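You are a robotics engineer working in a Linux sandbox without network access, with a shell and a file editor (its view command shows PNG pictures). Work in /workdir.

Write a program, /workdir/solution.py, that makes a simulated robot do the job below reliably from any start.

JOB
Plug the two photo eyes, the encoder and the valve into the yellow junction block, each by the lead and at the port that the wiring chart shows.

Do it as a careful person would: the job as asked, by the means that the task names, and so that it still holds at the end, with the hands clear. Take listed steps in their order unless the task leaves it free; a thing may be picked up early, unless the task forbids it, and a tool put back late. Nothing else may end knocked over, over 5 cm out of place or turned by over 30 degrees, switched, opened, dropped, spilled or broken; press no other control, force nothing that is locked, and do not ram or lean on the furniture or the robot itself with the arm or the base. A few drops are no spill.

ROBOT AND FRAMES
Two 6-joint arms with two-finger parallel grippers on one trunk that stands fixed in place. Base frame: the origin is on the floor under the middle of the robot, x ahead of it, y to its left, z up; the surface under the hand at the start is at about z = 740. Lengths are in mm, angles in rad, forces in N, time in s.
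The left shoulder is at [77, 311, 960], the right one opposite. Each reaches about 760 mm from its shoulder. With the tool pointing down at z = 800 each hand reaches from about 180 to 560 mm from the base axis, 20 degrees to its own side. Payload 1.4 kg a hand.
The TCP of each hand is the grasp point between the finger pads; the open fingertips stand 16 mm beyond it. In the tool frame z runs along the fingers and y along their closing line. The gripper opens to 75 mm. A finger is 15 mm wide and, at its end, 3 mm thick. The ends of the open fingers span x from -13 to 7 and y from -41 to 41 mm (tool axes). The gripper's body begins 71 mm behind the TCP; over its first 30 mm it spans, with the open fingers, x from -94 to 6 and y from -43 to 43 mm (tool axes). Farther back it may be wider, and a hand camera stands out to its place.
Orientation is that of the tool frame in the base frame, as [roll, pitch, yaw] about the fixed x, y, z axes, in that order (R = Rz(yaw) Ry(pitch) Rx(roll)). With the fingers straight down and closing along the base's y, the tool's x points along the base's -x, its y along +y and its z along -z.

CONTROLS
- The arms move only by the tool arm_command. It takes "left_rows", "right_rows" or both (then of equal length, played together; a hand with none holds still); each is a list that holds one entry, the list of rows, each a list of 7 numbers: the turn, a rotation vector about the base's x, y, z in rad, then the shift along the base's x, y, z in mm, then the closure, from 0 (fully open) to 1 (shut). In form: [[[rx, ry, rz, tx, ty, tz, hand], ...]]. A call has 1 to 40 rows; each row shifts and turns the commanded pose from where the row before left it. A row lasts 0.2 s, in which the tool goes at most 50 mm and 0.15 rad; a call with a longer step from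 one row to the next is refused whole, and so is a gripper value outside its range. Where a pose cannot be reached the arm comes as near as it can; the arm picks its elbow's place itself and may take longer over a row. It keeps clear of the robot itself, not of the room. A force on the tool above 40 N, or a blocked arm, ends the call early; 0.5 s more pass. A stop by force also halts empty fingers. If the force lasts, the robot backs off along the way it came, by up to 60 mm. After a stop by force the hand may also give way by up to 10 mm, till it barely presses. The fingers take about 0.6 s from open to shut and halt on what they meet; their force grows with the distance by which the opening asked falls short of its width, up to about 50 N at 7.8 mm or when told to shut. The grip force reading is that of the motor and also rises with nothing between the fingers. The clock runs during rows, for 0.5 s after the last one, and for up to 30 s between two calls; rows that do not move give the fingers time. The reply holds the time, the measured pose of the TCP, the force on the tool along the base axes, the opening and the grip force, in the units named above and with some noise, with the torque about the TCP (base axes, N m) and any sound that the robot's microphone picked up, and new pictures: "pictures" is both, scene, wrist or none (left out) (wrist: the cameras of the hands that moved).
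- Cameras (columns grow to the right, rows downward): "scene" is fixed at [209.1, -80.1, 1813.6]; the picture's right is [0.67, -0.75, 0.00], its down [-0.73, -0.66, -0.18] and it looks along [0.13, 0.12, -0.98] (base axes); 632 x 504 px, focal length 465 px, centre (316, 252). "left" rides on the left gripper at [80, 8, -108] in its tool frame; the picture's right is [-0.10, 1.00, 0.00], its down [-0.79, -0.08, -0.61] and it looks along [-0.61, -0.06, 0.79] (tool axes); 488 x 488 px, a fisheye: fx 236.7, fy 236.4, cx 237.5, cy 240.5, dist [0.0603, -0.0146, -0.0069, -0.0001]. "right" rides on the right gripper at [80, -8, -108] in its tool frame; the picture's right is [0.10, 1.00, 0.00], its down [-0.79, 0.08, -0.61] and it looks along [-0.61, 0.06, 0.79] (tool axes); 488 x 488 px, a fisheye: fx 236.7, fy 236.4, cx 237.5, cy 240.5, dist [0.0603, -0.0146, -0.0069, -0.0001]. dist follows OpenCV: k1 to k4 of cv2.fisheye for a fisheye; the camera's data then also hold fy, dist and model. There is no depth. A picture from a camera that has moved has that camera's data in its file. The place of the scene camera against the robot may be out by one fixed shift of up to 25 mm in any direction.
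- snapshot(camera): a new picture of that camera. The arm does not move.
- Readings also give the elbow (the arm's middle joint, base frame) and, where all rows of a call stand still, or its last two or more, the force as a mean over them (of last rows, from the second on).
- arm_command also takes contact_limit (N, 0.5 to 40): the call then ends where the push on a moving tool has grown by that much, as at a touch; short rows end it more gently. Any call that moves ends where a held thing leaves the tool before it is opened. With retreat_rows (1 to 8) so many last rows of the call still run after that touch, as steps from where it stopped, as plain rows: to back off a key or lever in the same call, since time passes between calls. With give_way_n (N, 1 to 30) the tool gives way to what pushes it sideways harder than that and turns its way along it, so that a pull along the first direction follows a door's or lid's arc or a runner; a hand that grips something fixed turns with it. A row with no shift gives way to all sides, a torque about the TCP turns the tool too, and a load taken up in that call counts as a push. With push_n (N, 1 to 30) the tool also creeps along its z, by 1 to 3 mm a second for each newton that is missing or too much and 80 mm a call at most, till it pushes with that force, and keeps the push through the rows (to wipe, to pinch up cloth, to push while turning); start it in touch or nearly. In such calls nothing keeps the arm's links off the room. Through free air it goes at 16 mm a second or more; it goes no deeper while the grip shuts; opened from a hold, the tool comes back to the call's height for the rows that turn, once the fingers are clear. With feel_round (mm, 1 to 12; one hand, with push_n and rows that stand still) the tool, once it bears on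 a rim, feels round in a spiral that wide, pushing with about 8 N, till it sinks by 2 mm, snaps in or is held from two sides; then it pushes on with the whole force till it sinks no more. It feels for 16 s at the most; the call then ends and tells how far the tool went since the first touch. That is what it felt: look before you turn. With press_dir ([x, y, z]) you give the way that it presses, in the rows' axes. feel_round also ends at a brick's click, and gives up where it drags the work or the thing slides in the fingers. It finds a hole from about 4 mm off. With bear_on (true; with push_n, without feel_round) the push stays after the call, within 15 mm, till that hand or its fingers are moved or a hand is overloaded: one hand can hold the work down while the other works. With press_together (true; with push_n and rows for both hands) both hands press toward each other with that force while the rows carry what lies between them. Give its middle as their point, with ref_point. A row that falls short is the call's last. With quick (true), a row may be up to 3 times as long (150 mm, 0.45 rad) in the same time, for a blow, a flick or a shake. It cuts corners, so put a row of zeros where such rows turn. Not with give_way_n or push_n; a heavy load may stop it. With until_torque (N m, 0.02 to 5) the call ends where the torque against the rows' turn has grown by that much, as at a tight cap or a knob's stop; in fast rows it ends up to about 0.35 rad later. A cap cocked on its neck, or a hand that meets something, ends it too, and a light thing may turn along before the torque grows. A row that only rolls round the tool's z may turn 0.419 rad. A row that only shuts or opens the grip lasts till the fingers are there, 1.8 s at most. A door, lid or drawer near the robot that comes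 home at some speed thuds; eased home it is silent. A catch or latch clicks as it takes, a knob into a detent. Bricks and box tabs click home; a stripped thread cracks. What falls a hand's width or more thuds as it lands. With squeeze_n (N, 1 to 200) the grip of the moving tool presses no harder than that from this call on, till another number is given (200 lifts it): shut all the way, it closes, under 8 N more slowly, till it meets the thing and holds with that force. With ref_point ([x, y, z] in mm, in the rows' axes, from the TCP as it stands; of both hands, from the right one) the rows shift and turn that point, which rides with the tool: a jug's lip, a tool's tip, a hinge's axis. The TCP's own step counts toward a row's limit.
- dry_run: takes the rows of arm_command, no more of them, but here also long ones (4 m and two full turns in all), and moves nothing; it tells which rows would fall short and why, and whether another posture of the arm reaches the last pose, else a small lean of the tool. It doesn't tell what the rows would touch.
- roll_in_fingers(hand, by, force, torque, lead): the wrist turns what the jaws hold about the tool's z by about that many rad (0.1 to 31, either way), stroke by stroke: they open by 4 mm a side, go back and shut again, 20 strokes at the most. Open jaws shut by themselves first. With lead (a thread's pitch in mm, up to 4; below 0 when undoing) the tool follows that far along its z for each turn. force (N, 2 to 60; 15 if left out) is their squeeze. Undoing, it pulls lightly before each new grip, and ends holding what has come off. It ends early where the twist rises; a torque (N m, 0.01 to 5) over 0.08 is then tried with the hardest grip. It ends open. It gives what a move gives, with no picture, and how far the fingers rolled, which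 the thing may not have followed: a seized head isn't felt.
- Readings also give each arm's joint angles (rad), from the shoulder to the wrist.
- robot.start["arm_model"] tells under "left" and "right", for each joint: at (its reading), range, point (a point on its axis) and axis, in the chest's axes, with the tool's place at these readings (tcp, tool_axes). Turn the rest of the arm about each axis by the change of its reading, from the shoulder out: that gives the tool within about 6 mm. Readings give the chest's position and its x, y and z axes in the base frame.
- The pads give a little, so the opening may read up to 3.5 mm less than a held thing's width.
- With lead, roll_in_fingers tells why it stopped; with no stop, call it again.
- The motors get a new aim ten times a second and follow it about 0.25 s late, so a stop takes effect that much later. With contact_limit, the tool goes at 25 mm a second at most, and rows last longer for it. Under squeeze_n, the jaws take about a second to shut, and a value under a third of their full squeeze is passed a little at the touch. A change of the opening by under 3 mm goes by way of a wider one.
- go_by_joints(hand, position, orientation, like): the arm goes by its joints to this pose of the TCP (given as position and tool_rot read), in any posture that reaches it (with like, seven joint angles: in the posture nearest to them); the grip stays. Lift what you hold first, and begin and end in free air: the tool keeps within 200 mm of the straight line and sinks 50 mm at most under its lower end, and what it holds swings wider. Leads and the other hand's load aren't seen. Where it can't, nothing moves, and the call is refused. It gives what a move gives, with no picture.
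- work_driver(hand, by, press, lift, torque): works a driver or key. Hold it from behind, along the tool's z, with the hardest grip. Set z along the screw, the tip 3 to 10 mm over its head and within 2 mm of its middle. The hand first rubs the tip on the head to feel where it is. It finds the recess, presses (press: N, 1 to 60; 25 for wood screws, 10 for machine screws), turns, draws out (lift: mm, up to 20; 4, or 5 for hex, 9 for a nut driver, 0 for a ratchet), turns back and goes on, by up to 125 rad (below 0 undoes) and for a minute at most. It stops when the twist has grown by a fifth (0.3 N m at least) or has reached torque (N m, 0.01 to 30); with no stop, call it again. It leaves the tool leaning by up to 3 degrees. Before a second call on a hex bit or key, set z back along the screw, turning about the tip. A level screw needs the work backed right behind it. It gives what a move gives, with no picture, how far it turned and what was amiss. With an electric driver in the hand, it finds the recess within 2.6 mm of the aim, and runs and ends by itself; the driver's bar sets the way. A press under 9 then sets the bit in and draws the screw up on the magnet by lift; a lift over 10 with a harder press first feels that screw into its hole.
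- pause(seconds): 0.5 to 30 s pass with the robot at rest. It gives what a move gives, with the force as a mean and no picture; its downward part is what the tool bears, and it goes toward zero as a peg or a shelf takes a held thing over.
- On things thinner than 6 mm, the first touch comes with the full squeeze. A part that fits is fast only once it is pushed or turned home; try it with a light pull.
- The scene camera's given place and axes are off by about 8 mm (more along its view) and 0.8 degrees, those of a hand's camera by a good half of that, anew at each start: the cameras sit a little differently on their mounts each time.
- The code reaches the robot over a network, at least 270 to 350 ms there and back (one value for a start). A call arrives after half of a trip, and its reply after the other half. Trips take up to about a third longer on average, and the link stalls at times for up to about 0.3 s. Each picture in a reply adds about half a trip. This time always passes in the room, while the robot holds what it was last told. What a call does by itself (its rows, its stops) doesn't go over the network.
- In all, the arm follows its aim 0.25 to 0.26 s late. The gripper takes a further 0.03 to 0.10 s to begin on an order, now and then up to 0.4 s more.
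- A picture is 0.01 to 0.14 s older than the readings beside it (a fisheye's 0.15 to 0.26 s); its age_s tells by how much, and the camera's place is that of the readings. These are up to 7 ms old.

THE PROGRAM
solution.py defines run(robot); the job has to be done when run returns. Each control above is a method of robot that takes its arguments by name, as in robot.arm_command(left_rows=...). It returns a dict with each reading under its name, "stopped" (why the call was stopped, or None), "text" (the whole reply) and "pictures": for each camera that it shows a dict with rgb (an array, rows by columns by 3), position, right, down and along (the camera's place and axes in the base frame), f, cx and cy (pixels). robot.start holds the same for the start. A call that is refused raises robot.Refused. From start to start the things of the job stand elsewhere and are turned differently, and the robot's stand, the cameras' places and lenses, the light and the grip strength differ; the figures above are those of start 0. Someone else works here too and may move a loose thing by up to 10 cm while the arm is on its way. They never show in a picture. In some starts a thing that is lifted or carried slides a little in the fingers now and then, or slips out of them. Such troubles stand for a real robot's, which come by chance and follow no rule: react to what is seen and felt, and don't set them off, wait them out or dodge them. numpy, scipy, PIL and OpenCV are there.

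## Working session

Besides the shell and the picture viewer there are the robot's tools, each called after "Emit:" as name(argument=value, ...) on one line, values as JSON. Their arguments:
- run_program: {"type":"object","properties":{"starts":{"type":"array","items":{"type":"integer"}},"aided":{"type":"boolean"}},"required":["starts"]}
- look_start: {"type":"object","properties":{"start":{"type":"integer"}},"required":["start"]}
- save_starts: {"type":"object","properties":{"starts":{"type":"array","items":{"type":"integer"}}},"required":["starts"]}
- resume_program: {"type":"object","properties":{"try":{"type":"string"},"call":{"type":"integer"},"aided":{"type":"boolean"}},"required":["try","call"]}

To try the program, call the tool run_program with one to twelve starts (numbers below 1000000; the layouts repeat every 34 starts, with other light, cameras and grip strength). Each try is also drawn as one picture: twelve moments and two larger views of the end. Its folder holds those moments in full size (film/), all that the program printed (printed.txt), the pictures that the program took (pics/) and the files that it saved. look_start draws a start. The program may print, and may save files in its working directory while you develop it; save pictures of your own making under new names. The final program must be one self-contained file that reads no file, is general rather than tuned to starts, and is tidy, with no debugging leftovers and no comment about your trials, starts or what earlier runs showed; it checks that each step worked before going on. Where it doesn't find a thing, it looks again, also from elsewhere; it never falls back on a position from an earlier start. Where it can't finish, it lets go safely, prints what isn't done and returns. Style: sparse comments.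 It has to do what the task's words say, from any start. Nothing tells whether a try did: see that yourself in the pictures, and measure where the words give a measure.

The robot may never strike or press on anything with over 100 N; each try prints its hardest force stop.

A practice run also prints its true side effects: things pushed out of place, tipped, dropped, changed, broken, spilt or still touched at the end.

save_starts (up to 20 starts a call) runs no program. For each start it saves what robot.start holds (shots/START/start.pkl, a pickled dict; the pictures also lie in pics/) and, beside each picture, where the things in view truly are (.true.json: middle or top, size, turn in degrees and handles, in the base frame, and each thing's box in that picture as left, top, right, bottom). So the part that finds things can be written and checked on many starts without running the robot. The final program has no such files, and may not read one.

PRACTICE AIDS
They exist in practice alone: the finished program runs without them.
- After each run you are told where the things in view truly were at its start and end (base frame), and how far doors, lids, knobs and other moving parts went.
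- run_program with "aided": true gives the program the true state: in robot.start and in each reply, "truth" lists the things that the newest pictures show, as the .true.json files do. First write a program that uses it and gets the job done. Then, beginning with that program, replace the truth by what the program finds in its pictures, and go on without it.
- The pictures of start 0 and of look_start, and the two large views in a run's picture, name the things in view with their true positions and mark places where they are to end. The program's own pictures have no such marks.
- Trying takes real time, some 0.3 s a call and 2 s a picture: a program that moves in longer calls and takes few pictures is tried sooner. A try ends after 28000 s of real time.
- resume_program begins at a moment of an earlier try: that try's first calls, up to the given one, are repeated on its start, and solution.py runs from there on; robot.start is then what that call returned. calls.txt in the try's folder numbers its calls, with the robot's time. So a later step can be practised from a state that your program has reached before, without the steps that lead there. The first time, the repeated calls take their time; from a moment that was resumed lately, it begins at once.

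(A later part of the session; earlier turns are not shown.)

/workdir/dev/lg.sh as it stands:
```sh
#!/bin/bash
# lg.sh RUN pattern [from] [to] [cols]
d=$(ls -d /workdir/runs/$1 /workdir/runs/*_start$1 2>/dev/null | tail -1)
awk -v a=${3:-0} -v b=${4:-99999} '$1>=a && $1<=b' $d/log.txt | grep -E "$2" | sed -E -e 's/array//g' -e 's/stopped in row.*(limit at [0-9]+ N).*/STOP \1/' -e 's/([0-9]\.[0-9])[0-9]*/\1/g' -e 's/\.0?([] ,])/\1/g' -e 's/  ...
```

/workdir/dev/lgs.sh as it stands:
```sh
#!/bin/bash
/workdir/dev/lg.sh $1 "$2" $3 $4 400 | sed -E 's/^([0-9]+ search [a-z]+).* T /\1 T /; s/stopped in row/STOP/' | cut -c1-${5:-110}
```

```bash
cd /workdir && grep -n "search" runs/037_start16/log.txt | cut -c1-330 | head -60; bash dev/lgs.sh 037_start16 'plan|###|hover' 0 700 200
```

```text
28:24 74 search orange (array([110.39, 340.5 ,   7.26]), array([-0.19,  0.98, -0.  ]), 0.65) (array([ 188.59, -169.83,    6.62]), array([ 0.09, -1.  ,  0.  ]), 0.57) T [111. 344.   8.] 90 [ 190. -168.    8.] 90
29:24 74 search green (array([ 101.11, -253.05,    6.87]), array([-0.01, -1.  ,  0.  ]), 0.61) (array([ 96.22, 262.83,   6.94]), array([-0.03,  1.  , -0.  ]), 0.6) T [ 96. 266.   8.] 90 [ 102. -253.    8.] 90
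30:24 74 search purple (array([ 236.25, -177.8 ,    6.64]), array([-0.02, -1.  , -0.  ]), 0.59) (array([278.53, 336.02,   7.1 ]), array([ 0.05,  1.  , -0.  ]), 0.45) T [280. 340.   8.] 90 [ 237. -178.    8.] 90
31:24 74 search black (array([172.88, 229.39,   6.  ]), array([-0.,  1.,  0.]), 0.63) (array([-13.18, 123.66,  58.56]), array([ 0.64, -0.75,  0.17]), 0.57) (array([-18.82, 209.49,  49.39]), array([-0.78, -0.56, -0.29]), 0.47) (array([ 152.57, -285.05,    6.35]), array([ 0.08, -1.  , -0.  ]), 0.41) (array([-11.65, 278.04,  17.24]
40:34 107 search orange (array([110.84, 340.48,   7.36]), array([-0.15,  0.99, -0.  ]), 0.64) (array([ 188.69, -169.43,    6.51]), array([ 0.13, -0.99,  0.  ]), 0.57) T [111. 344.   8.] 90 [ 190. -168.    8.] 90
41:34 107 search green (array([ 101.08, -252.9 ,    6.97]), array([ 0.02, -1.  ,  0.  ]), 0.62) (array([ 96.02, 262.23,   7.21]), array([-0.02,  1.  ,  0.  ]), 0.6) T [ 96. 266.   8.] 90 [ 102. -253.    8.] 90
42:34 107 search purple (array([ 236.28, -178.04,    6.55]), array([-0.04, -1.  , -0.  ]), 0.59) (array([277.51, 334.67,   7.19]), array([ 0.06,  1.  , -0.  ]), 0.47) T [280. 340.   8.] 90 [ 237. -178.    8.] 90
43:34 107 search black (array([172.42, 229.42,   6.39]), array([-0.02,  1.  ,  0.  ]), 0.64) (array([-13.52, 124.18,  57.58]), array([ 0.7 , -0.7 ,  0.12]), 0.57) (array([-19.91, 208.63,  49.71]), array([-0.74, -0.67,  0.02]), 0.4) (array([ 152.19, -284.97,    5.98]), array([ 0.03, -1.  ,  0.  ]), 0.38) (array([-11.87, 277.59,  
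46:38 123 search black (array([172.13, 229.24,   6.67]), array([-0.03,  1.  ,  0.  ]), 0.86) (array([-39.29, 202.66, 100.45]), array([-0.74, -0.67,  0.09]), 0.54) (array([  6.82, 187.77,   5.99]), array([ 0.99, -0.02,  0.13]), 0.43) (array([ 152.63, -284.53,    6.3 ]), array([-0.04, -1.  ,  0.  ]), 0.42) T [173. 233.   8.] 90 [ 
51:42 136 search black (array([173.14, 231.52,   5.44]), array([-0.05,  1.  , -0.  ]), 0.83) (array([ 152.5 , -283.81,    6.56]), array([-0.04, -1.  , -0.  ]), 0.42) (array([  6.9, 187.3,   6.2]), array([ 0.99, -0.02,  0.1 ]), 0.42) T [173. 233.   8.] 90 [ 152. -285.    7.] 90
56:46 148 search black (array([173.63, 231.35,   4.82]), array([0., 1., 0.]), 0.79) (array([-28.62, 210.38,  94.81]), array([ 0.65, -0.7 ,  0.3 ]), 0.56) (array([  7.3 , 188.16,   4.93]), array([ 0.99, -0.02,  0.13]), 0.42) (array([ 152.64, -284.12,    6.81]), array([-0.03, -1.  ,  0.  ]), 0.41) T [173. 233.   8.] 90 [ 152. -285
63:57 181 search black (array([171.99, 229.62,   6.76]), array([-0.04,  1.  , -0.  ]), 0.8) (array([ 151.89, -283.41,    6.59]), array([-0.04, -1.  ,  0.  ]), 0.41) (array([  3.02, 282.89,   4.57]), array([ 0.97,  0.09, -0.2 ]), 0.39) T [173. 232.   7.] 90 [ 151. -286.    6.] 90
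83:89 253 search orange (array([110.51, 340.48,   7.56]), array([-0.17,  0.99,  0.  ]), 0.65) (array([ 188.28, -169.57,    6.68]), array([ 0.13, -0.99,  0.  ]), 0.56) T [109. 344.   7.] 90 [ 189. -168.    7.] 90
84:89 253 search green (array([ 100.95, -253.38,    7.5 ]), array([ 0.02, -1.  ,  0.  ]), 0.62) (array([ 96.22, 262.85,   7.02]), array([-0.05,  1.  , -0.  ]), 0.62) T [ 95. 266.   7.] 90 [ 101. -253.    7.] 90
85:89 253 search purple (array([ 236.05, -177.84,    6.69]), array([-0.06, -1.  ,  0.  ]), 0.6) (array([278.73, 335.22,   6.53]), array([0.01, 1.  , 0.  ]), 0.47) T [278. 340.   7.] 90 [ 236. -178.    7.] 90
86:89 253 search black (array([ 148.09, -149.38,    6.98]), array([-0.06, -1.  ,  0.  ]), 0.63) (array([184.17, 358.67,   5.67]), array([-0.25,  0.97, -0.  ]), 0.57) (array([-11.9 , 128.97,  52.92]), array([ 0.72, -0.68,  0.14]), 0.5) (array([  0.87, 215.65,  -2.12]), array([-0.92,  0.32, -0.24]), 0.47) (array([ -1.91, 277.51,  
89:93 267 search green (array([ 95.98, 262.64,   7.42]), array([-0.02,  1.  , -0.  ]), 0.68) (array([ 101.2 , -252.3 ,    7.45]), array([-0.09, -1.  , -0.  ]), 0.57) T [ 95. 266.   7.] 90 [ 101. -253.    7.] 90
108:128 350 search orange (array([110.43, 340.41,   7.37]), array([-0.17,  0.98,  0.  ]), 0.64) (array([ 188.49, -169.53,    6.46]), array([ 0.12, -0.99, -0.  ]), 0.56) T [109. 344.   8.] 90 [ 189. -168.    8.] 90
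109:128 350 search green (array([ 77.58, 547.68,   8.12]), array([-0.17,  0.99,  0.  ]), 0.61) (array([93.32, 37.35,  7.22]), array([ 0., -1.,  0.]), 0.56) T [ 77. 554.   8.] 90 [93. 37.  8.] 90
110:128 350 search purple (array([ 235.65, -177.88,    6.92]), array([-0.04, -1.  , -0.  ]), 0.59) (array([278.62, 335.96,   6.29]), array([0.05, 1.  , 0.  ]), 0.48) T [278. 340.   8.] 90 [ 236. -178.    8.] 90
111:128 350 search black (array([ 148.54, -149.51,    6.36]), array([-0.07, -1.  ,  0.  ]), 0.66) (array([-21.15, 204.33,  52.68]), array([-0.79, -0.5 , -0.36]), 0.57) (array([-13.22, 125.4 ,  56.91]), array([ 0.68, -0.72,  0.13]), 0.56) (array([183.16, 357.85,   6.42]), array([-0.21,  0.98,  0.  ]), 0.53) (array([ -2.49, 278.15
114:133 369 search black (array([ 148.13, -149.67,    6.38]), array([-0.05, -1.  , -0.  ]), 0.75) (array([182.89, 355.71,   6.42]), array([-0.2 ,  0.98, -0.  ]), 0.52) (array([  1.72, 263.29,  17.27]), array([ 0.95, -0.31, -0.  ]), 0.41) T [181. 362.   8.] 90 [ 147. -149.    8.] 90
134:167 456 search orange (array([110.61, 340.51,   7.24]), array([-0.18,  0.98,  0.  ]), 0.65) (array([ 188.64, -169.38,    6.51]), array([ 0.12, -0.99, -0.  ]), 0.57) T [109. 343.   8.] 90 [ 187. -169.    8.] 90
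135:167 456 search green (array([ 77.92, 547.67,   7.81]), array([-0.15,  0.99, -0.  ]), 0.61) (array([93.32, 36.9 ,  7.38]), array([-0., -1.,  0.]), 0.57) T [ 77. 553.   8.] 90 [92. 36.  8.] 90
136:167 456 search purple (array([ 236.38, -177.74,    6.43]), array([-0.03, -1.  , -0.  ]), 0.6) (array([277.65, 334.74,   6.77]), array([ 0.04,  1.  , -0.  ]), 0.49) T [278. 339.   8.] 90 [ 234. -179.    8.] 90
137:167 456 search black (array([176.99, -51.38,   6.83]), array([0.17, 0.98, 0.  ]), 0.68) (array([-15.48, 121.64,  61.1 ]), array([ 0.66, -0.73,  0.15]), 0.57) (array([ 117.15, -553.44,    7.5 ]), array([-0.27, -0.96, -0.  ]), 0.43) (array([ -1.87, 277.33,  17.04]), array([ 1.  , -0.05,  0.  ]), 0.4) T [174. -48.   9.] 88 [ 11
140:172 477 search black (array([176.73, -50.99,   7.27]), array([0.18, 0.98, 0.  ]), 0.77) (array([  0.68, 268.16,  17.19]), array([ 1.  , -0.03,  0.  ]), 0.45) (array([ 16.91, 209.92, -21.16]), array([ 0.95, -0.31, -0.02]), 0.4) T [174. -48.   9.] 88 [ 114. -559.    8.] 90
153:187 512 search black (array([176.3 , -51.12,   7.06]), array([ 0.15,  0.99, -0.  ]), 0.77) (array([-15.44, 109.49,  68.92]), array([ 0.66, -0.72,  0.24]), 0.55) (array([  0.73, 265.52,  16.99]), array([ 0.99, -0.15, -0.  ]), 0.36) (array([ 118.02, -556.25,    6.84]), array([-0.27, -0.96, -0.  ]), 0.36) T [174. -48.   9.] 88 
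169:208 557 search black (array([175.14, -49.25,   6.91]), array([0.23, 0.97, 0.  ]), 0.82) (array([-18.19, 111.2 ,  65.78]), array([ 0.7 , -0.7 ,  0.13]), 0.47) (array([ 165.2 , -103.43,    6.38]), array([-0.24,  0.97,  0.  ]), 0.38) T [174. -46.   8.] 88 [ 114. -560.    8.] 90
185:231 604 search black (array([182.75, -47.59,   7.14]), array([ 0.24,  0.97, -0.  ]), 0.81) (array([-36.35, 208.58,  92.37]), array([-0.74, -0.67,  0.12]), 0.52) (array([ -8.52, 188.18,   5.43]), array([-1.  ,  0.06, -0.05]), 0.37) T [182. -45.   9.] 88 [ 115. -559.    8.] 90
198:247 639 search black (array([182.51, -47.05,   6.87]), array([ 0.21,  0.98, -0.  ]), 0.79) (array([-36.31, 211.66,  88.7 ]), array([-0.71, -0.68,  0.21]), 0.49) (array([  6.62, 188.06,   5.83]), array([ 0.98, -0.05,  0.18]), 0.42) T [182. -45.   9.] 88 [ 115. -559.    8.] 90
214:269 685 search black (array([185.07, -47.9 ,   7.26]), array([0.16, 0.99, 0.  ]), 0.81) (array([  6.31, 187.65,   7.06]), array([ 0.99, -0.01,  0.1 ]), 0.42) (array([ 176.92, -157.23,    6.49]), array([-0.02, -1.  ,  0.  ]), 0.4) T [183. -45.   9.] 88 [ 115. -559.    8.] 90
229:291 738 search orange (array([110.29, 342.28,   7.61]), array([-0.15,  0.99, -0.  ]), 0.63) (array([ 189.29, -168.89,    6.58]), array([ 0.07, -1.  , -0.  ]), 0.55) T [108. 345.   8.] 90 [ 189. -169.    8.] 90
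230:291 738 search green (array([ 77.37, 547.54,   8.68]), array([-0.13,  0.99,  0.  ]), 0.61) (array([93.29, 36.9 ,  7.04]), array([-0., -1.,  0.]), 0.56) T [ 78. 553.   8.] 90 [92. 36.  8.] 90
231:291 738 search purple (array([ 236.01, -177.97,    6.6 ]), array([-0.05, -1.  , -0.  ]), 0.59) (array([279.13, 335.54,   6.52]), array([0.02, 1.  , 0.  ]), 0.48) T [278. 339.   8.] 90 [ 235. -179.    8.] 90
232:291 738 search black (array([185.72, -48.29,   6.39]), array([0.15, 0.99, 0.  ]), 0.71) (array([-11.08, 131.37,  50.45]), array([ 0.7 , -0.7 ,  0.15]), 0.5) (array([  1.81, 217.26,  14.92]), array([ 1., -0., -0.]), 0.43) (array([ -2.91, 277.89,  17.12]), array([ 1.  , -0.03,  0.  ]), 0.42) (array([ 118.03, -554.75,    7.5 ])
235:295 752 search orange (array([109.54, 342.33,   7.66]), array([-0.17,  0.99, -0.  ]), 0.69) (array([ 188.8 , -167.41,    7.24]), array([-0.12, -0.99, -0.  ]), 0.49) T [108. 345.   8.] 90 [ 189. -169.    8.] 90
254:330 837 search orange (array([123.21, 548.26,   7.69]), array([-0.1 ,  0.99,  0.  ]), 0.63) (array([120.39,  36.56,   6.75]), array([-0.05, -1.  , -0.  ]), 0.55) T [123. 553.   8.] 90 [118.  36.   8.] 90
255:330 837 search green (array([ 78.01, 547.99,   7.99]), array([-0.15,  0.99,  0.  ]), 0.61) (array([93.66, 37.62,  7.44]), array([-0., -1., -0.]), 0.54) T [ 77. 553.   8.] 90 [92. 36.  8.] 90
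256:330 837 search purple (array([ 236.34, -178.29,    6.66]), array([-0.07, -1.  ,  0.  ]), 0.59) (array([278.09, 335.4 ,   6.77]), array([ 0.04,  1.  , -0.  ]), 0.47) T [278. 339.   8.] 90 [ 235. -179.    8.] 90
257:330 837 search black (array([161.81, -28.85,   6.09]), array([0.17, 0.99, 0.  ]), 0.65) (array([-10.92, 131.98,  50.28]), array([ 0.71, -0.69,  0.14]), 0.57) (array([ 102.16, -537.83,    7.54]), array([-0.09, -1.  , -0.  ]), 0.43) (array([  7.49, 290.19,  -2.69]), array([ 0.99, -0.1 , -0.13]), 0.42) (array([-31.17, 262.5 , 1
262:334 855 search green (array([92.82, 36.25,  7.17]), array([-0.05, -1.  ,  0.  ]), 0.6) (array([ 78.49, 550.  ,   7.4 ]), array([-0.14,  0.99, -0.  ]), 0.59) T [ 77. 553.   8.] 90 [92. 36.  8.] 90
308:380 963 search orange (array([123.29, 548.09,   7.84]), array([-0.17,  0.99,  0.  ]), 0.64) (array([120.09,  35.93,   7.07]), array([-0.05, -1.  ,  0.  ]), 0.47) T [123. 553.   8.] 90 [118.  36.   8.] 90
309:380 963 search purple (array([ 236.29, -178.36,    7.13]), array([-0.04, -1.  ,  0.  ]), 0.58) (array([279.16, 336.69,   6.38]), array([0.03, 1.  , 0.  ]), 0.5) T [278. 339.   8.] 90 [ 235. -179.    8.] 90
310:380 963 search black (array([161.98, -29.  ,   6.34]), array([ 0.19,  0.98, -0.  ]), 0.67) (array([-10.95, 131.37,  51.33]), array([ 0.69, -0.71,  0.13]), 0.57) (array([  7.43, 292.13,  -4.59]), array([ 0.97, -0.06, -0.22]), 0.46) (array([ 102.06, -537.58,    7.27]), array([-0.13, -0.99, -0.  ]), 0.42) T [160. -26.   8.] 90 
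315:384 978 search orange (array([120.65,  35.69,   6.95]), array([-0.05, -1.  ,  0.  ]), 0.73) (array([123.49, 550.92,   7.43]), array([-0.22,  0.97,  0.  ]), 0.6) T [123. 553.   8.] 90 [118.  36.   8.] 90
357:432 1088 search purple (array([ 235.45, -178.06,    7.07]), array([-0.08, -1.  , -0.  ]), 0.59) (array([278.53, 335.41,   7.09]), array([0.02, 1.  , 0.  ]), 0.47) T [278. 339.   8.] 90 [ 234. -179.    8.] 90
358:432 1088 search black (array([161.73, -28.79,   6.46]), array([ 0.17,  0.99, -0.  ]), 0.68) (array([ -9.43, 132.86,  49.59]), array([ 0.65, -0.74,  0.19]), 0.57) (array([  0.84, 216.22,  -0.41]), array([-0.88,  0.27, -0.4 ]), 0.46) (array([  7.58, 292.38,  -4.93]), array([ 0.97, -0.03, -0.23]), 0.44) (array([ 102.57, -538.26
361:437 1102 search purple (array([ 235.65, -177.32,    6.94]), array([-0.1, -1. ,  0. ]), 0.67) (array([276.68, 331.59,   7.38]), array([-0.06,  1.  ,  0.  ]), 0.39) T [278. 339.   8.] 90 [ 234. -179.    8.] 90
381:471 1189 search purple (array([  87.49, -551.93,    7.91]), array([-0.37, -0.93,  0.  ]), 0.6) (array([218.6 , -56.95,   6.35]), array([0.23, 0.97, 0.  ]), 0.6) T [217. -55.   8.] 90 [  85. -557.    7.] 90
382:471 1189 search black (array([ 109.34, -538.29,    7.65]), array([-0.03, -1.  ,  0.  ]), 0.7) (array([162.66, -29.3 ,   6.79]), array([ 0.17,  0.98, -0.  ]), 0.63) (array([ 78.33, 230.35,  -8.27]), array([-0.24, -0.9 , -0.36]), 0.39) (array([  2.52, 277.52,  17.09]), array([ 1.,  0., -0.]), 0.37) T [161. -26.   8.] 90 [ 108.
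387:476 1207 search purple (array([217.  , -57.23,   7.38]), array([0.24, 0.97, 0.  ]), 0.68) (array([  87.84, -554.84,    7.03]), array([-0.45, -0.89,  0.  ]), 0.55) T [217. -55.   8.] 90 [  85. -557.    7.] 90
405:502 1264 search purple (array([101.82, -62.33,   7.28]), array([-0.08,  1.  ,  0.  ]), 0.74) (array([  85.2 , -565.32,    7.22]), array([-0.47, -0.88,  0.  ]), 0.58) T [ 99. -60.   8.] 90 [  82. -568.    8.] 90
449:548 1363 search black (array([162.44, -28.22,   6.16]), array([0.14, 0.99, 0.  ]), 0.66) (array([  91.92, -510.78,   29.38]), array([-0.23, -0.95,  0.21]), 0.58) (array([ 107.64, -536.07,    7.93]), array([-0., -1., -0.]), 0.57) (array([-22.14, 202.8 ,  54.16]), array([-0.78, -0.48, -0.4 ]), 0.56) (array([-17.4 , 125.27,  61
454:553 1379 search black (array([161.81, -28.47,   6.58]), array([0.15, 0.99, 0.  ]), 0.81) (array([ 109.49, -538.65,    7.14]), array([ 0.02, -1.  , -0.  ]), 0.63) (array([-19.  , 109.55,  68.99]), array([ 0.68, -0.72,  0.12]), 0.54) (array([ -7.92, 254.37,  17.  ]), array([-0.81, -0.58, -0.  ]), 0.47) T [159. -25.   8.] 90 [ 
520:604 1509 search green (array([ 74.93, 521.16,   7.51]), array([-0.01,  1.  ,  0.  ]), 0.62) (array([40.4 , 80.72, 76.65]), array([-0.69, -0.72,  0.07]), 0.41) (array([ 65.28, 367.56,   6.81]), array([-0.31, -0.95, -0.  ]), 0.37) T [ 74. 525.   8.] 90 [ 7. 96. 56.] 1
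562:647 1601 search purple (array([  90.55, -507.94,    7.49]), array([ 0.06, -1.  , -0.  ]), 0.63) (array([ 49.41, -63.32,  56.48]), array([-0.93,  0.37,  0.04]), 0.37) T [  7. -94.  57.] 1 [  88. -513.    8.] 90
602:688 1688 search orange (array([117.48, 414.41,   7.4 ]), array([ 0.21,  0.98, -0.  ]), 0.65) (array([ 54.45, -26.54,  49.22]), array([-0.76, -0.63,  0.15]), 0.46) (array([ 77.15, 223.58,   6.98]), array([-0.3 , -0.96, -0.  ]), 0.4) T [116. 418.   8.] 90 [ 7. 20. 56.] 0
641:729 1774 search black (array([  62.43, -280.82,   17.3 ]), array([-0.53,  0.85,  0.  ]), 0.47) (array([ -1.51, 145.83,  30.23]), array([ 0.63, -0.77,  0.09]), 0.41) (array([ 115.44, -443.03,    7.13]), array([ 0.15, -0.99,  0.  ]), 0.39) T [  8. -18.  57.] 4 [ 113. -447.    8.] 90
643:731 1779 search black (array([  62.43, -280.82,   17.3 ]), array([-0.53,  0.85,  0.  ]), 0.47) (array([ -1.51, 145.83,  30.23]), array([ 0.63, -0.77,  0.09]), 0.41) T [  8. -18.  57.] 4 [ 113. -447.    8.] 90
38 plan inf left [75 -1 -20 0 0 20.5] [125 -558 -95 -10]
38 ### the plug is out of reach
42 plan inf left [75 -1 -20 0 0 20.5] [125 -558 -95 -10]
42 ### the plug is out of reach
46 plan 63.6 right [75 1 55 1 0 64] [125 -558 -95 20]
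49 hover [-29.3 211.4 94.8] [0.6 -0.6 0.3] 0.0 [-151.4 214 6.9] [0.9 0.1 -0] 0.3
49 ### the black plug is not where it seemed
57 plan 33.5 left [88 -1 -20 0 0 20.8] [190 359.4 105 -20]
59 hover [172.6 229.1 7.1] [-0 1  -0] 0.8 [172.5 228.9 7.3] [-0 1  -0] 0.9
79 ### black carried
93 plan 13.3 left [88 1 -5 0 0 5.8] [80 558 95 -10]
96 hover [96.4 267.9 7.7] [-0 1  -0] 0.8 [96.5 267.9 7.5] [-0 1  0] 0.8
118 ### green carried
133 plan 40.4 right [88 -1 20 0 0 22.7] [125 -558 -95 30]
135 hover [146.7 -145.9 6.4] [-0.1 -0.9 -0] 0.7 [146.4 -145.3 7.1] [-0.1  -0.9 0] 0.7 [154.1 -50.1 6.8] [-0.1 -0.9 -0] 0.3
158 ### black carried
172 plan 55.8 right [63 1 -25 1 0 60.8] [125 -558 -95 20]
174 hover [173.4 -46.4 7.3] [0.1 0.9 0] 0.8 [173.4 -46.3 7.3] [0.1 0.9 -0] 0.8
180 ### another cable lies across the black plug
187 plan 71.1 right [63 1 -25 0 0 48.7] [125 -558 -95 20]
189 hover [174.8 -46.5 7.1] [0.1 0.9 -0] 0.8 [174.7 -46.4 7.2] [0.1 0.9 -0] 0.8 [168.8 -123.3 6.8] [0.2 0.9 0] 0.3
201 ### the fingers missed the black plug
208 plan 118.9 right [115 -1 -35 0 0 100.5] [125 -558 -95 20]
211 hover [171.8 -50.7 7.6] [0.2 0.9 -0] 0.6 [171.6 -50.9 7.7] [0.2 0.9 -0] 0.6 [165.9 -131.3 6.8] [0.2 0.9 -0] 0.4
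223 ### the fingers missed the black plug
231 plan 58.3 left [115 1 -50 1 0 70.5] [110 251.6 95 -10]
234 hover [178.4 -40.9 7.8] [0.2 0.9 -0] 0.7 [178.3 -40.8 7.9] [0.2 0.9 -0] 0.7 [171.2 -143.6 6.5] [0.5  0.8 0] 0.4
240 ### another cable lies across the black plug
247 plan 85.1 left [88 -1 -50 1 0 72.4] [110 251.6 95 -10]
250 hover [178.8 -50.8 6.6] [0.2 0.9 -0] 0.7 [172.6 -53.9 8.5] [0 1  -0] 0.8 [170.3 -140.8  6.9] [0.2 0.9 -0] 0.4
262 ### the fingers missed the black plug
269 plan 112.4 left [102 1 -55 1 0 81.7] [110 251.6 95 -10]
272 hover [182 -46 6.5] [0.1 0.9 0] 0.9 [181.9 -46 6.6] [0.1 0.9 0] 0.9 [175.2 -143.1 7.6] [-0 -1  -0] 0.4
278 ### another cable lies across the black plug
295 plan 19 left [88 1 -10 0 0 10.8] [125 558 95 -20]
298 hover [110.5  347.7 7.7] [-0.1 0.9 -0] 0.8 [110.5 347.5 7.3] [-0.1 0.9 -0] 0.8
320 ### orange carried
334 plan 9.9 left [63 1 5 0 0 9.9] None
336 hover [93.2 32.4 8] [-0 -1  -0] 0.7 [93.2 32.4 7.8] [-0 -1  -0] 0.7 [86.7 132.8 6.9] [0 1  -0] 0.3
370 ### green A in
384 plan 35.3 left [63 1 15 0 0 35.3] None
387 hover [119.5  33.5 7.2] [-0 -1  -0] 0.8 [119.5 33.5 7.1] [-0 -1  -0] 0.8
422 ### orange C in
437 plan 64.7 right [102 1 50 1 0 68.8] [80 -558 -105 20]
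440 hover [231.3 -182.2  6.7] [-0 -1  -0] 0.9 [230.8 -182.4 7.1] [-0 -1  0] 0.9
462 ### purple carried
476 plan 112.7 right [63 1 -40 1 0 82.5] [105 -60 90 -10]
479 hover [213.2 -54.3 7.6] [0.2 0.9 -0] 0.9 [213.4 -54.3 7.5] [0.2 0.9 -0] 0.9 [195.9 -93.5 7.2] [-0 1  -0] 0.4 [188.3 -126.8 6.9] [-0.5 -0.8 0] 0.3
498 ### purple fetched
502 plan 24.6 right [63 1 -15 0 0 16.7] None
505 hover [99.8 -59.3 7.8] [-0 1  0] 0.8 [99.9 -59.2 7.6] [-0 1  -0] 0.8
539 ### purple F in
553 plan 100.7 right [63 1 -30 0 10 100.7] None
556 hover [159.9 -24.6 6.4] [0.1 0.9 0] 0.8 [159.8 -24.6 6.9] [0.1 0.9 0] 0.8
590 ### black D in
604 plan 1.7 left [63 1 0 0 0 1.7] None
607 hover [76.3 527.5 8.3] [0 1  -0] 0.7 [76.3 527.6 7.8] [0 1  -0] 0.7 [77.9 428.5 6.9] [-0.1 -0.9 -0] 0.3
642 ### green far eye in
647 plan 6.7 right [63 1 5 0 0 6.7] None
650 hover [97.5 -517.3 7.2] [0.1 -0.9 0] 0.8 [97.9 -517.4 7.9] [0.1 -0.9 -0] 0.8 [84.2 -421.2 6.9] [0 1  -0] 0.3
683 ### purple encoder in
688 plan 1.7 left [63 1 0 0 0 1.7] None
691 hover [119.6  418.6 8] [0.2 0.9 0] 0.8 [119.6 418.6 7.8] [0.2 0.9 -0] 0.8
```

```bash
cd /workdir && grep -n "search black" runs/037_start16/log.txt | sed -n '20,60p' | sed 's/array//g; s/  */ /g' | cut -c1-420; cat src/e_spot.py; cat dev/v.py
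```

```text
358:432 1088 search black (([161.73, -28.79, 6.46]), ([ 0.17, 0.99, -0. ]), 0.68) (([ -9.43, 132.86, 49.59]), ([ 0.65, -0.74, 0.19]), 0.57) (([ 0.84, 216.22, -0.41]), ([-0.88, 0.27, -0.4 ]), 0.46) (([ 7.58, 292.38, -4.93]), ([ 0.97, -0.03, -0.23]), 0.44) (([ 102.57, -538.26, 7.18]), ([-0.08, -1. , -0. ]), 0.44) (([ 78.44, 231.92, -8.8 ]), ([-0.24, -0.88, -0.4 ]), 0.39) T [160. -26. 8.] 90 [ 99. -542. 8.] 90
382:471 1189 search black (([ 109.34, -538.29, 7.65]), ([-0.03, -1. , 0. ]), 0.7) (([162.66, -29.3 , 6.79]), ([ 0.17, 0.98, -0. ]), 0.63) (([ 78.33, 230.35, -8.27]), ([-0.24, -0.9 , -0.36]), 0.39) (([ 2.52, 277.52, 17.09]), ([ 1., 0., -0.]), 0.37) T [161. -26. 8.] 90 [ 108. -543. 8.] 90
449:548 1363 search black (([162.44, -28.22, 6.16]), ([0.14, 0.99, 0. ]), 0.66) (([ 91.92, -510.78, 29.38]), ([-0.23, -0.95, 0.21]), 0.58) (([ 107.64, -536.07, 7.93]), ([-0., -1., -0.]), 0.57) (([-22.14, 202.8 , 54.16]), ([-0.78, -0.48, -0.4 ]), 0.56) (([-17.4 , 125.27, 61.3 ]), ([ 0.92, -0.38, 0. ]), 0.44) (([ 1.55, 217.28, 15.7 ]), ([ 1. , 0.02, -0. ]), 0.43) (([ 85.79, 230.28, -19.01]), ([-0.13, -0.9 , -0.41]), 0.
454:553 1379 search black (([161.81, -28.47, 6.58]), ([0.15, 0.99, 0. ]), 0.81) (([ 109.49, -538.65, 7.14]), ([ 0.02, -1. , -0. ]), 0.63) (([-19. , 109.55, 68.99]), ([ 0.68, -0.72, 0.12]), 0.54) (([ -7.92, 254.37, 17. ]), ([-0.81, -0.58, -0. ]), 0.47) T [159. -25. 8.] 90 [ 106. -543. 8.] 90
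641:729 1774 search black (([ 62.43, -280.82, 17.3 ]), ([-0.53, 0.85, 0. ]), 0.47) (([ -1.51, 145.83, 30.23]), ([ 0.63, -0.77, 0.09]), 0.41) (([ 115.44, -443.03, 7.13]), ([ 0.15, -0.99, 0. ]), 0.39) T [ 8. -18. 57.] 4 [ 113. -447. 8.] 90
643:731 1779 search black (([ 62.43, -280.82, 17.3 ]), ([-0.53, 0.85, 0. ]), 0.47) (([ -1.51, 145.83, 30.23]), ([ 0.63, -0.77, 0.09]), 0.41) T [ 8. -18. 57.] 4 [ 113. -447. 8.] 90
645:733 1785 search black (([ -1.51, 145.83, 30.23]), ([ 0.63, -0.77, 0.09]), 0.41) (([ 63.88, -280.64, 16.23]), ([-0.53, 0.85, -0. ]), 0.4) T [ 8. -18. 57.] 4 [ 113. -447. 8.] 90
647:737 1798 search black (([ 63.88, -280.64, 16.23]), ([-0.53, 0.85, -0. ]), 0.4) (([ -7.02, 125.29, 46.77]), ([ 0.6 , -0.79, 0.16]), 0.4) (([ 63.41, -213.23, 19.89]), ([-0.1 , 0.97, 0.23]), 0.38) T [ 8. -18. 57.] 4 [ 113. -447. 8.] 90
649:739 1807 search black (([ 63.88, -280.64, 16.23]), ([-0.53, 0.85, -0. ]), 0.4) (([ -6.26, 128.92, 44.06]), ([ 0.57, -0.81, 0.13]), 0.39) (([ -1.19, 216.64, 16.89]), ([ 1. , 0.03, -0. ]), 0.38) (([ 63.37, -213.17, 19.91]), ([-0.1 , 0.97, 0.24]), 0.38) T [ 8. -18. 57.] 4 [ 113. -447. 8.] 90
665:763 1864 search black (([ 63.11, -271.76, 17.2 ]), ([-0.38, 0.92, -0. ]), 0.49) (([ 1.41, 168.09, 17.21]), ([0.99, 0.15, 0. ]), 0.39) (([ 119.2 , -442.93, 7.23]), ([ 0.32, -0.95, -0. ]), 0.37) T [ 8. -18. 57.] 4 [ 113. -447. 8.] 90
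667:765 1870 search black (([ 63.11, -271.76, 17.2 ]), ([-0.38, 0.92, -0. ]), 0.49) (([ 1.41, 168.09, 17.21]), ([0.99, 0.15, 0. ]), 0.39) T [ 8. -18. 57.] 4 [ 113. -447. 8.] 90
669:767 1875 search black (([ 63.38, -271.22, 16.57]), ([-0.41, 0.91, -0. ]), 0.44) (([ 1.41, 168.09, 17.21]), ([0.99, 0.15, 0. ]), 0.39) T [ 8. -18. 57.] 4 [ 113. -447. 8.] 90
671:771 1888 search black (([ 63.38, -271.22, 16.57]), ([-0.41, 0.91, -0. ]), 0.44) (([ 6.43, 190.03, -1.17]), ([ 0.98, 0.19, -0.06]), 0.39) T [ 8. -18. 57.] 4 [ 113. -447. 8.] 90
673:773 1899 search black (([ 63.38, -271.22, 16.57]), ([-0.41, 0.91, -0. ]), 0.44) (([-14.94, 117.05, 59.08]), ([ 0.92, 0.31, -0.25]), 0.42) (([ -0.52, 216.38, 16.89]), ([1. , 0.02, 0. ]), 0.37) T [ 8. -18. 57.] 4 [ 113. -447. 8.] 90
680:785 1944 search black (([ 62.86, -282.2 , 17.15]), ([-0.52, 0.85, 0. ]), 0.49) (([ 62.99, -215.74, 17.17]), ([-0.08, 1. , -0. ]), 0.45) (([ 116.12, -443.22, 7.61]), ([ 0.18, -0.98, 0. ]), 0.39) T [ 8. -18. 57.] 4 [ 113. -447. 8.] 90
682:787 1950 search black (([ 62.86, -282.2 , 17.15]), ([-0.52, 0.85, 0. ]), 0.49) (([ 23.57, -232.09, 94.32]), ([ 0.02, 0.98, -0.18]), 0.38) T [ 8. -18. 57.] 4 [ 113. -447. 8.] 90
684:789 1955 search black (([ 72.6 , -288.15, 6.41]), ([-0.52, 0.85, 0. ]), 0.43) T [ 8. -18. 57.] 4 [ 113. -447. 8.] 90
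686:793 1969 search black (([ 54.88, -212.92, 25.82]), ([-0.11, 0.86, -0.49]), 0.45) (([ 72.6 , -288.15, 6.41]), ([-0.52, 0.85, 0. ]), 0.43) T [ 8. -18. 57.] 4 [ 113. -447. 8.] 90
693:805 2009 search black (([ 71.76, -288.3 , 7.07]), ([-0.56, 0.83, -0. ]), 0.45) (([ 118.84, -442.59, 7.26]), ([ 0.32, -0.95, 0. ]), 0.38) T [ 9. -18. 57.] 4 [ 113. -447. 8.] 90
695:807 2015 search black (([ 71.76, -288.3 , 7.07]), ([-0.56, 0.83, -0. ]), 0.45) T [ 9. -18. 57.] 4 [ 113. -447. 8.] 90
697:809 2021 search black (([ 57.32, -220.05, 28.18]), ([-0.03, 0.99, -0.13]), 0.45) (([ 71.7 , -284.09, 6.78]), ([-0.48, 0.88, 0. ]), 0.43) T [ 9. -18. 57.] 4 [ 113. -447. 8.] 90
699:813 2034 search black (([ 71.7 , -284.09, 6.78]), ([-0.48, 0.88, 0. ]), 0.43) (([ 62.81, -214.61, 21.59]), ([-0.04, 1. , 0.07]), 0.41) (([ 115.89, -442.96, 7.24]), ([ 0.12, -0.99, -0. ]), 0.36) (([ 8.75, 193.94, -4.31]), ([ 0.99, -0.03, -0.11]), 0.36) T [ 9. -18. 57.] 4 [ 113. -447. 8.] 90
701:815 2044 search black (([ 71.7 , -284.09, 6.78]), ([-0.48, 0.88, 0. ]), 0.43) (([ 62.81, -214.61, 21.59]), ([-0.04, 1. , 0.07]), 0.41) (([ 8.36, 193.08, -3.44]), ([ 0.99, -0.06, -0.12]), 0.37) (([ 115.89, -442.96, 7.24]), ([ 0.12, -0.99, -0. ]), 0.36) T [ 9. -18. 57.] 4 [ 113. -447. 8.] 90
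719:844 2117 search black (([ 113.35, -165.25, 6.36]), ([-0.23, 0.97, 0. ]), 0.57) (([ 74.56, -310.99, 6.62]), ([-0.72, -0.69, 0. ]), 0.46) (([ 60.64, -275.3 , 16.94]), ([-0.3 , 0.95, 0. ]), 0.42) (([ 17.41, -123.47, 9.9 ]), ([0.97, 0.24, 0.05]), 0.42) T [ 8. -20. 57.] 5 [ 112. -163. 8.] 90
767:894 2246 search black (([ 74.25, -338. , 7. ]), ([ 0.25, -0.97, -0. ]), 0.51) (([ -21.11, -125.95, 17.03]), ([-0.97, 0.26, 0. ]), 0.36) T [ 8. -19. 57.] 4 [ 83. -336. 10.] 81
769:896 2251 search black (([ 74.25, -338. , 7. ]), ([ 0.25, -0.97, -0. ]), 0.51) (([ -21.11, -125.95, 17.03]), ([-0.97, 0.26, 0. ]), 0.36) T [ 8. -19. 57.] 4 [ 83. -336. 10.] 81
def tone(cam, colour):
    """How much each pixel looks like the given lead or like steel, from 0 to 1; NaN where it is hidden."""
    if colour not in cam.tones:
        light, blue, green = np.moveaxis(features(cv2.GaussianBlur(cam.image, (0, 0), .6)), -1, 0)
        pixels = np.stack(np.meshgrid(*map(np.arange, light.shape[::-1])), -1)
        shown = cam.shows(pixels) & (cam.hidden == 0)
        bench = shown & (blue >= np.percentile(blue[shown], 70))
        blue, green = blue - np.median(blue[bench]) + .42, green - np.median(green[bench]) + .03
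        warm = np.clip(-blue / .4 - .5, 0, 1)
        plain = np.clip(2 - np.abs(green) / .1, 0, 1) * (1 - warm)
        grey = np.clip((.38 - blue) / .2, 0, 1)
        if colour == 'black':
            around = cv2.blur(cv2.morphologyEx(cv2.medianBlur(light, 5), cv2.MORPH_CLOSE, np.ones((33, 33))), (21, 21))
            dark = np.minimum(around, np.median(light[bench]) + .25) - light
            value = plain * np.clip(dark / .5 - .3, 0, 1) * np.clip(grey + np.maximum(dark / .4 - 1.4, 0), 0, 1)
        else:
            value = {'steel': plain * grey, 'green': np.clip(green / .45, 0, 1) * (1 - warm), 'purple': np.clip(-green / .42, 0, 1) * (1 - warm),
                     'orange': np.clip((.2 - blue) / 1.2, 0, 1) * np.clip(1.5 - np.abs(green + .1) / .2, 0, 1)}[colour]
        cam.tones[colour] = np.where(shown, value, np.nan).astype(np.float32)
    return cam.tones[colour]


def patch(along, across, radius=0):
    """Spots on a round body: mm along it, across it and from its axis toward the camera."""
    return [(s, t, np.sqrt(max(radius ** 2 - t ** 2, 0))) for s in along for t in across]


# Patches of a plug and beside it, and which must show more of its colour than which.
PATCHES = [patch((-11, -6, -1, 5.5), (-4.8, -2), 6.3), patch((-11, -6, -1, 5.5), (4.8, 2), 6.3),
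           patch((-11, -5, 1, 6), (-8.3,)), patch((-11, -5, 1, 6), (8.3,)),
           patch((2, 5.5), (-3.5, 0, 3.5), 6.3), patch((8.7, 12), (-3.5, 0, 3.5), 6.8), patch((18, 23, 29), (0,), 2.4),
           patch((-15, -20, -25), (0,), 3), patch((-16, -21), (-6.5, 6.5))]
CONTRASTS = np.array([(0, 2), (1, 3), (4, 5), (4, 6), (7, 8)])
SPOTS, NUT = np.vstack(PATCHES), np.array(patch((11, 13.5), (-3, 0, 3), 6.8))
MEMBERS = np.repeat(np.eye(len(PATCHES), dtype=np.float32), [len(p) for p in PATCHES], axis=0)


def stencil(cam, centres, tips):
    """Where plugs are in the picture, and the pixel steps for a mm along them, across them and toward the camera."""
    across = unit(np.cross(tips, centres - cam.t))
    steps = 5 * np.stack([tips, across, np.cross(tips, across)], -2)
    centres = centres[..., None, :]
    return cam.project(centres), (cam.project(centres + steps) - cam.project(centres - steps)) / 10


def likeness(cams, colour, centres, tips):
    """How well plugs at these centres with these tip directions fit the pictures, up to about 1."""
    total, weights = 0, 0
    for cam in cams:
        uv, steps = stencil(cam, centres, tips)
        values, steel = (sample(tone(cam, name), uv + spots @ steps) for name, spots in ((colour, SPOTS), ('steel', NUT)))
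        seen = np.isfinite(values) @ MEMBERS
        means = np.nan_to_num(values) @ MEMBERS / (seen + 1e-6)
        known = (seen[:, CONTRASTS] > 0).all(-1)
        contrast = np.where(known, means[:, CONTRASTS[:, 0]] - means[:, CONTRASTS[:, 1]], .3)
        weight = known[:, 2] * known.mean(1) * np.minimum(norm(steps[:, 0]), 1.5)
        nut = np.minimum(.4 + np.nan_to_num(steel, nan=.5).mean(1), 1)
        worst = np.minimum(contrast[:, :2].mean(1), contrast[:, 2:].min(1))
        total, weights = total + weight * nut * (contrast.mean(1) + worst) / 2, weights + weight
    return total / np.maximum(weights, .3)


def cover(cam, colour, plug, back):
    """What share of a plug another lead hides, about this far behind its centre."""
    uv, steps = stencil(cam, plug.centre, plug.tip)
    uv = uv + patch(np.linspace(-9, 9, 13) - back, np.linspace(-4, 4, 7), 6.3) @ steps
    return max((np.nan_to_num(sample(tone(cam, other), uv)) > .5).mean() for other in COLOURS if other != colour)


def fit_plug(cams, colour, centre, tip, spread, axes=np.eye(3)):
    """The best fitting plug near a guess. The spread holds three shifts and three turns in the given axes."""
    spread = np.array(spread, float) + 1e-6

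    def plugs(x):
        return centre + x[:, :3] @ axes.T, unit(tip + np.cross(x[:, 3:] @ axes.T, tip))

    def score(x, _):
        return likeness(cams, colour, *plugs(x)) - .004 * ((x / spread) ** 2).sum(1)

    centres, tips = plugs(climb(score, spread, 700)[None])
    return Plug(centres[0], tips[0], likeness(cams, colour, centres, tips)[0])


def scan(cam, colour, places):
    """The plugs that one picture shows lying at any of these places, best first."""
    value = tone(cam, colour)
    known = np.isfinite(value).astype(np.float32)
    size = 237 / np.median(norm(places - cam.t))
    near, wide = (cv2.GaussianBlur(np.nan_to_num(value), (0, 0), s * size) / (cv2.GaussianBlur(known, (0, 0), s * size) + 1e-3) for s in (3, 10))
    bulge = sample((near - wide) * known, cam.project(places))
    places = places[np.argsort(-bulge)[:min(900, (bulge > .12).sum())]]
    tips = heading(np.arange(0, 360, 15.))
    centres, tips = (places[:, None] + 3 * tips).reshape(-1, 3), np.tile(tips, (len(places), 1))
    scores = likeness([cam], colour, centres, tips)
    found = []
    while len(found) < 4 and scores.max(initial=0) > .27:
        k = scores.argmax()
        found.append(Plug(centres[k], tips[k], scores[k]))
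        scores[norm(centres - centres[k]) < 30] = 0
    return found


def find_plugs(cams, colour, places):
    """The plugs of a lead that the pictures agree on, best first; they may lie higher than the places."""
    found = []
    for cam, guess in sorted(((cam, g) for cam in cams for g in scan(cam, colour, places)), key=lambda g: -g[1].score):
        if any(plug.score > .4 and norm(cam.project(plug.centre) - cam.project(guess.centre)) < 8 for plug in found):
            continue
        plug = fit_plug(cams, colour, guess.centre, guess.tip, (3, 3, 1, 0, 0, .15))
        if plug.score < .45 and len(cams) > 1:
            sight = unit(cam.t - guess.centre)
            side = unit(np.cross(sight, Y + .1 * Z))
            raised = fit_plug(cams, colour, guess.centre + 15 * sight, guess.tip, (2, 2, 30, .3, .3, .1), np.c_[side, np.cross(sight, side), sight])
            plug = raised if raised.score > plug.score + .1 else plug
        x, y, z = np.abs(plug.centre)
        found.append(plug._replace(score=plug.score - .1 * (x < 50) - .15 * (62 < x < 70.5 and y < 359 and z < 10)))
    found.sort(key=lambda plug: -plug.score)
    return [plug for k, plug in enumerate(found) if plug.score > .36 and all(norm(plug.centre - o.centre) > 30 for o in found[:k])]


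"""v.py RUN cols scale [x0,y0,x1,y1] call[:tag] ... -> view/a.png"""
exec(open('/workdir/dev/lib3.py').read())
def dumps(run):
    out=[]
    with open(run+'/dumps.pkl','rb') as f:
        while True:
            try: out.append(pickle.load(f))
            except EOFError: break
    calls=sorted({d['call'] for d in out})
    for d in out: d.setdefault('npic',calls.index(d['call']))
    return out
def camof(run,d):
    rgb=cv2.imread(d.get('file') or sorted([f for f in glob.glob(run+'/pics/*.png') if '/000_' not in f],key=lambda f:int(f.split('/')[-1].split('_')[0]))[d['npic']])[:,:,::-1].copy()
    cam=Camera(dict(rgb=rgb,position=d['t'],right=d['R'][:,0],down=d['R'][:,1],along=d['R'][:,2],f=d['f'][0],fy=d['f'][1],cx=d['c'][0],cy=d['c'][1],dist=d['k']))
    cam.hidden=np.unpackbits(d['hidden'])[:488*488].reshape(488,488)
    return cam
def findrun(s): return sorted(glob.glob(f'/workdir/runs/{s}' if '_' in s else f'/workdir/runs/*_start{s}'))[-1]
def draw(run,d,box,sc,plain=False):
    cam=camof(run,d); x0,y0,x1,y1=box; im=gam(zoom(cam.rgb,x0,y0,x1,y1,sc)) if sc>=1 else gam(cv2.resize(cam.rgb[y0:y1,x0:x1],None,fx=sc,fy=sc,interpolation=cv2.INTER_AREA))
    def pts(P,col):
        for u,v in (cam.project(P)+.5-[x0,y0])*sc: cv2.circle(im,(int(u),int(v)),0 if sc<3 else 1,col,-1)
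    if not plain:
        if d['tag']=='reg':
            room=Room(); room.seated=d['seated']; pts(Outline(cam,room.solids,BENCH,cam.hidden).P,(255,0,255))
        for k,p in enumerate(d.get('plugs',[])):
            p=Plug(*p); A=plug_axes(p.tip,Y+.01*X); o=Outline(cam.within(A,p.centre),plug_model(d['colour'])); pts(p.centre+o.P@A.T,(255,0,0) if k==0 else (255,255,0))
    cv2.putText(im,f"{d['call']} {d['tag']}",(2,12),0,.45,(255,255,255),1)
    return im
if __name__=='__main__' and sys.argv[0].endswith('v.py'):
    run=findrun(sys.argv[1]); D=dumps(run); cols=int(sys.argv[2]); sc=float(sys.argv[3]); A=sys.argv[4:]; box=(0,0,488,488)
    if ',' in A[0]: box=tuple(map(int,A.pop(0).split(',')))
    ims=[]
    for a in A:
        if '/' in a: r,a=a.split('/'); run=findrun(r); D=dumps(run)
        c,_,tag=a.partition(':'); plain=tag=='-'; tag='' if plain else tag
        d=min([d for d in D if not tag or d['tag']==tag][::-1],key=lambda d:abs(d['call']-int(c)))
        ims.append(draw(run,d,box,sc,plain))
    wr('a',tile(ims,cols))
```

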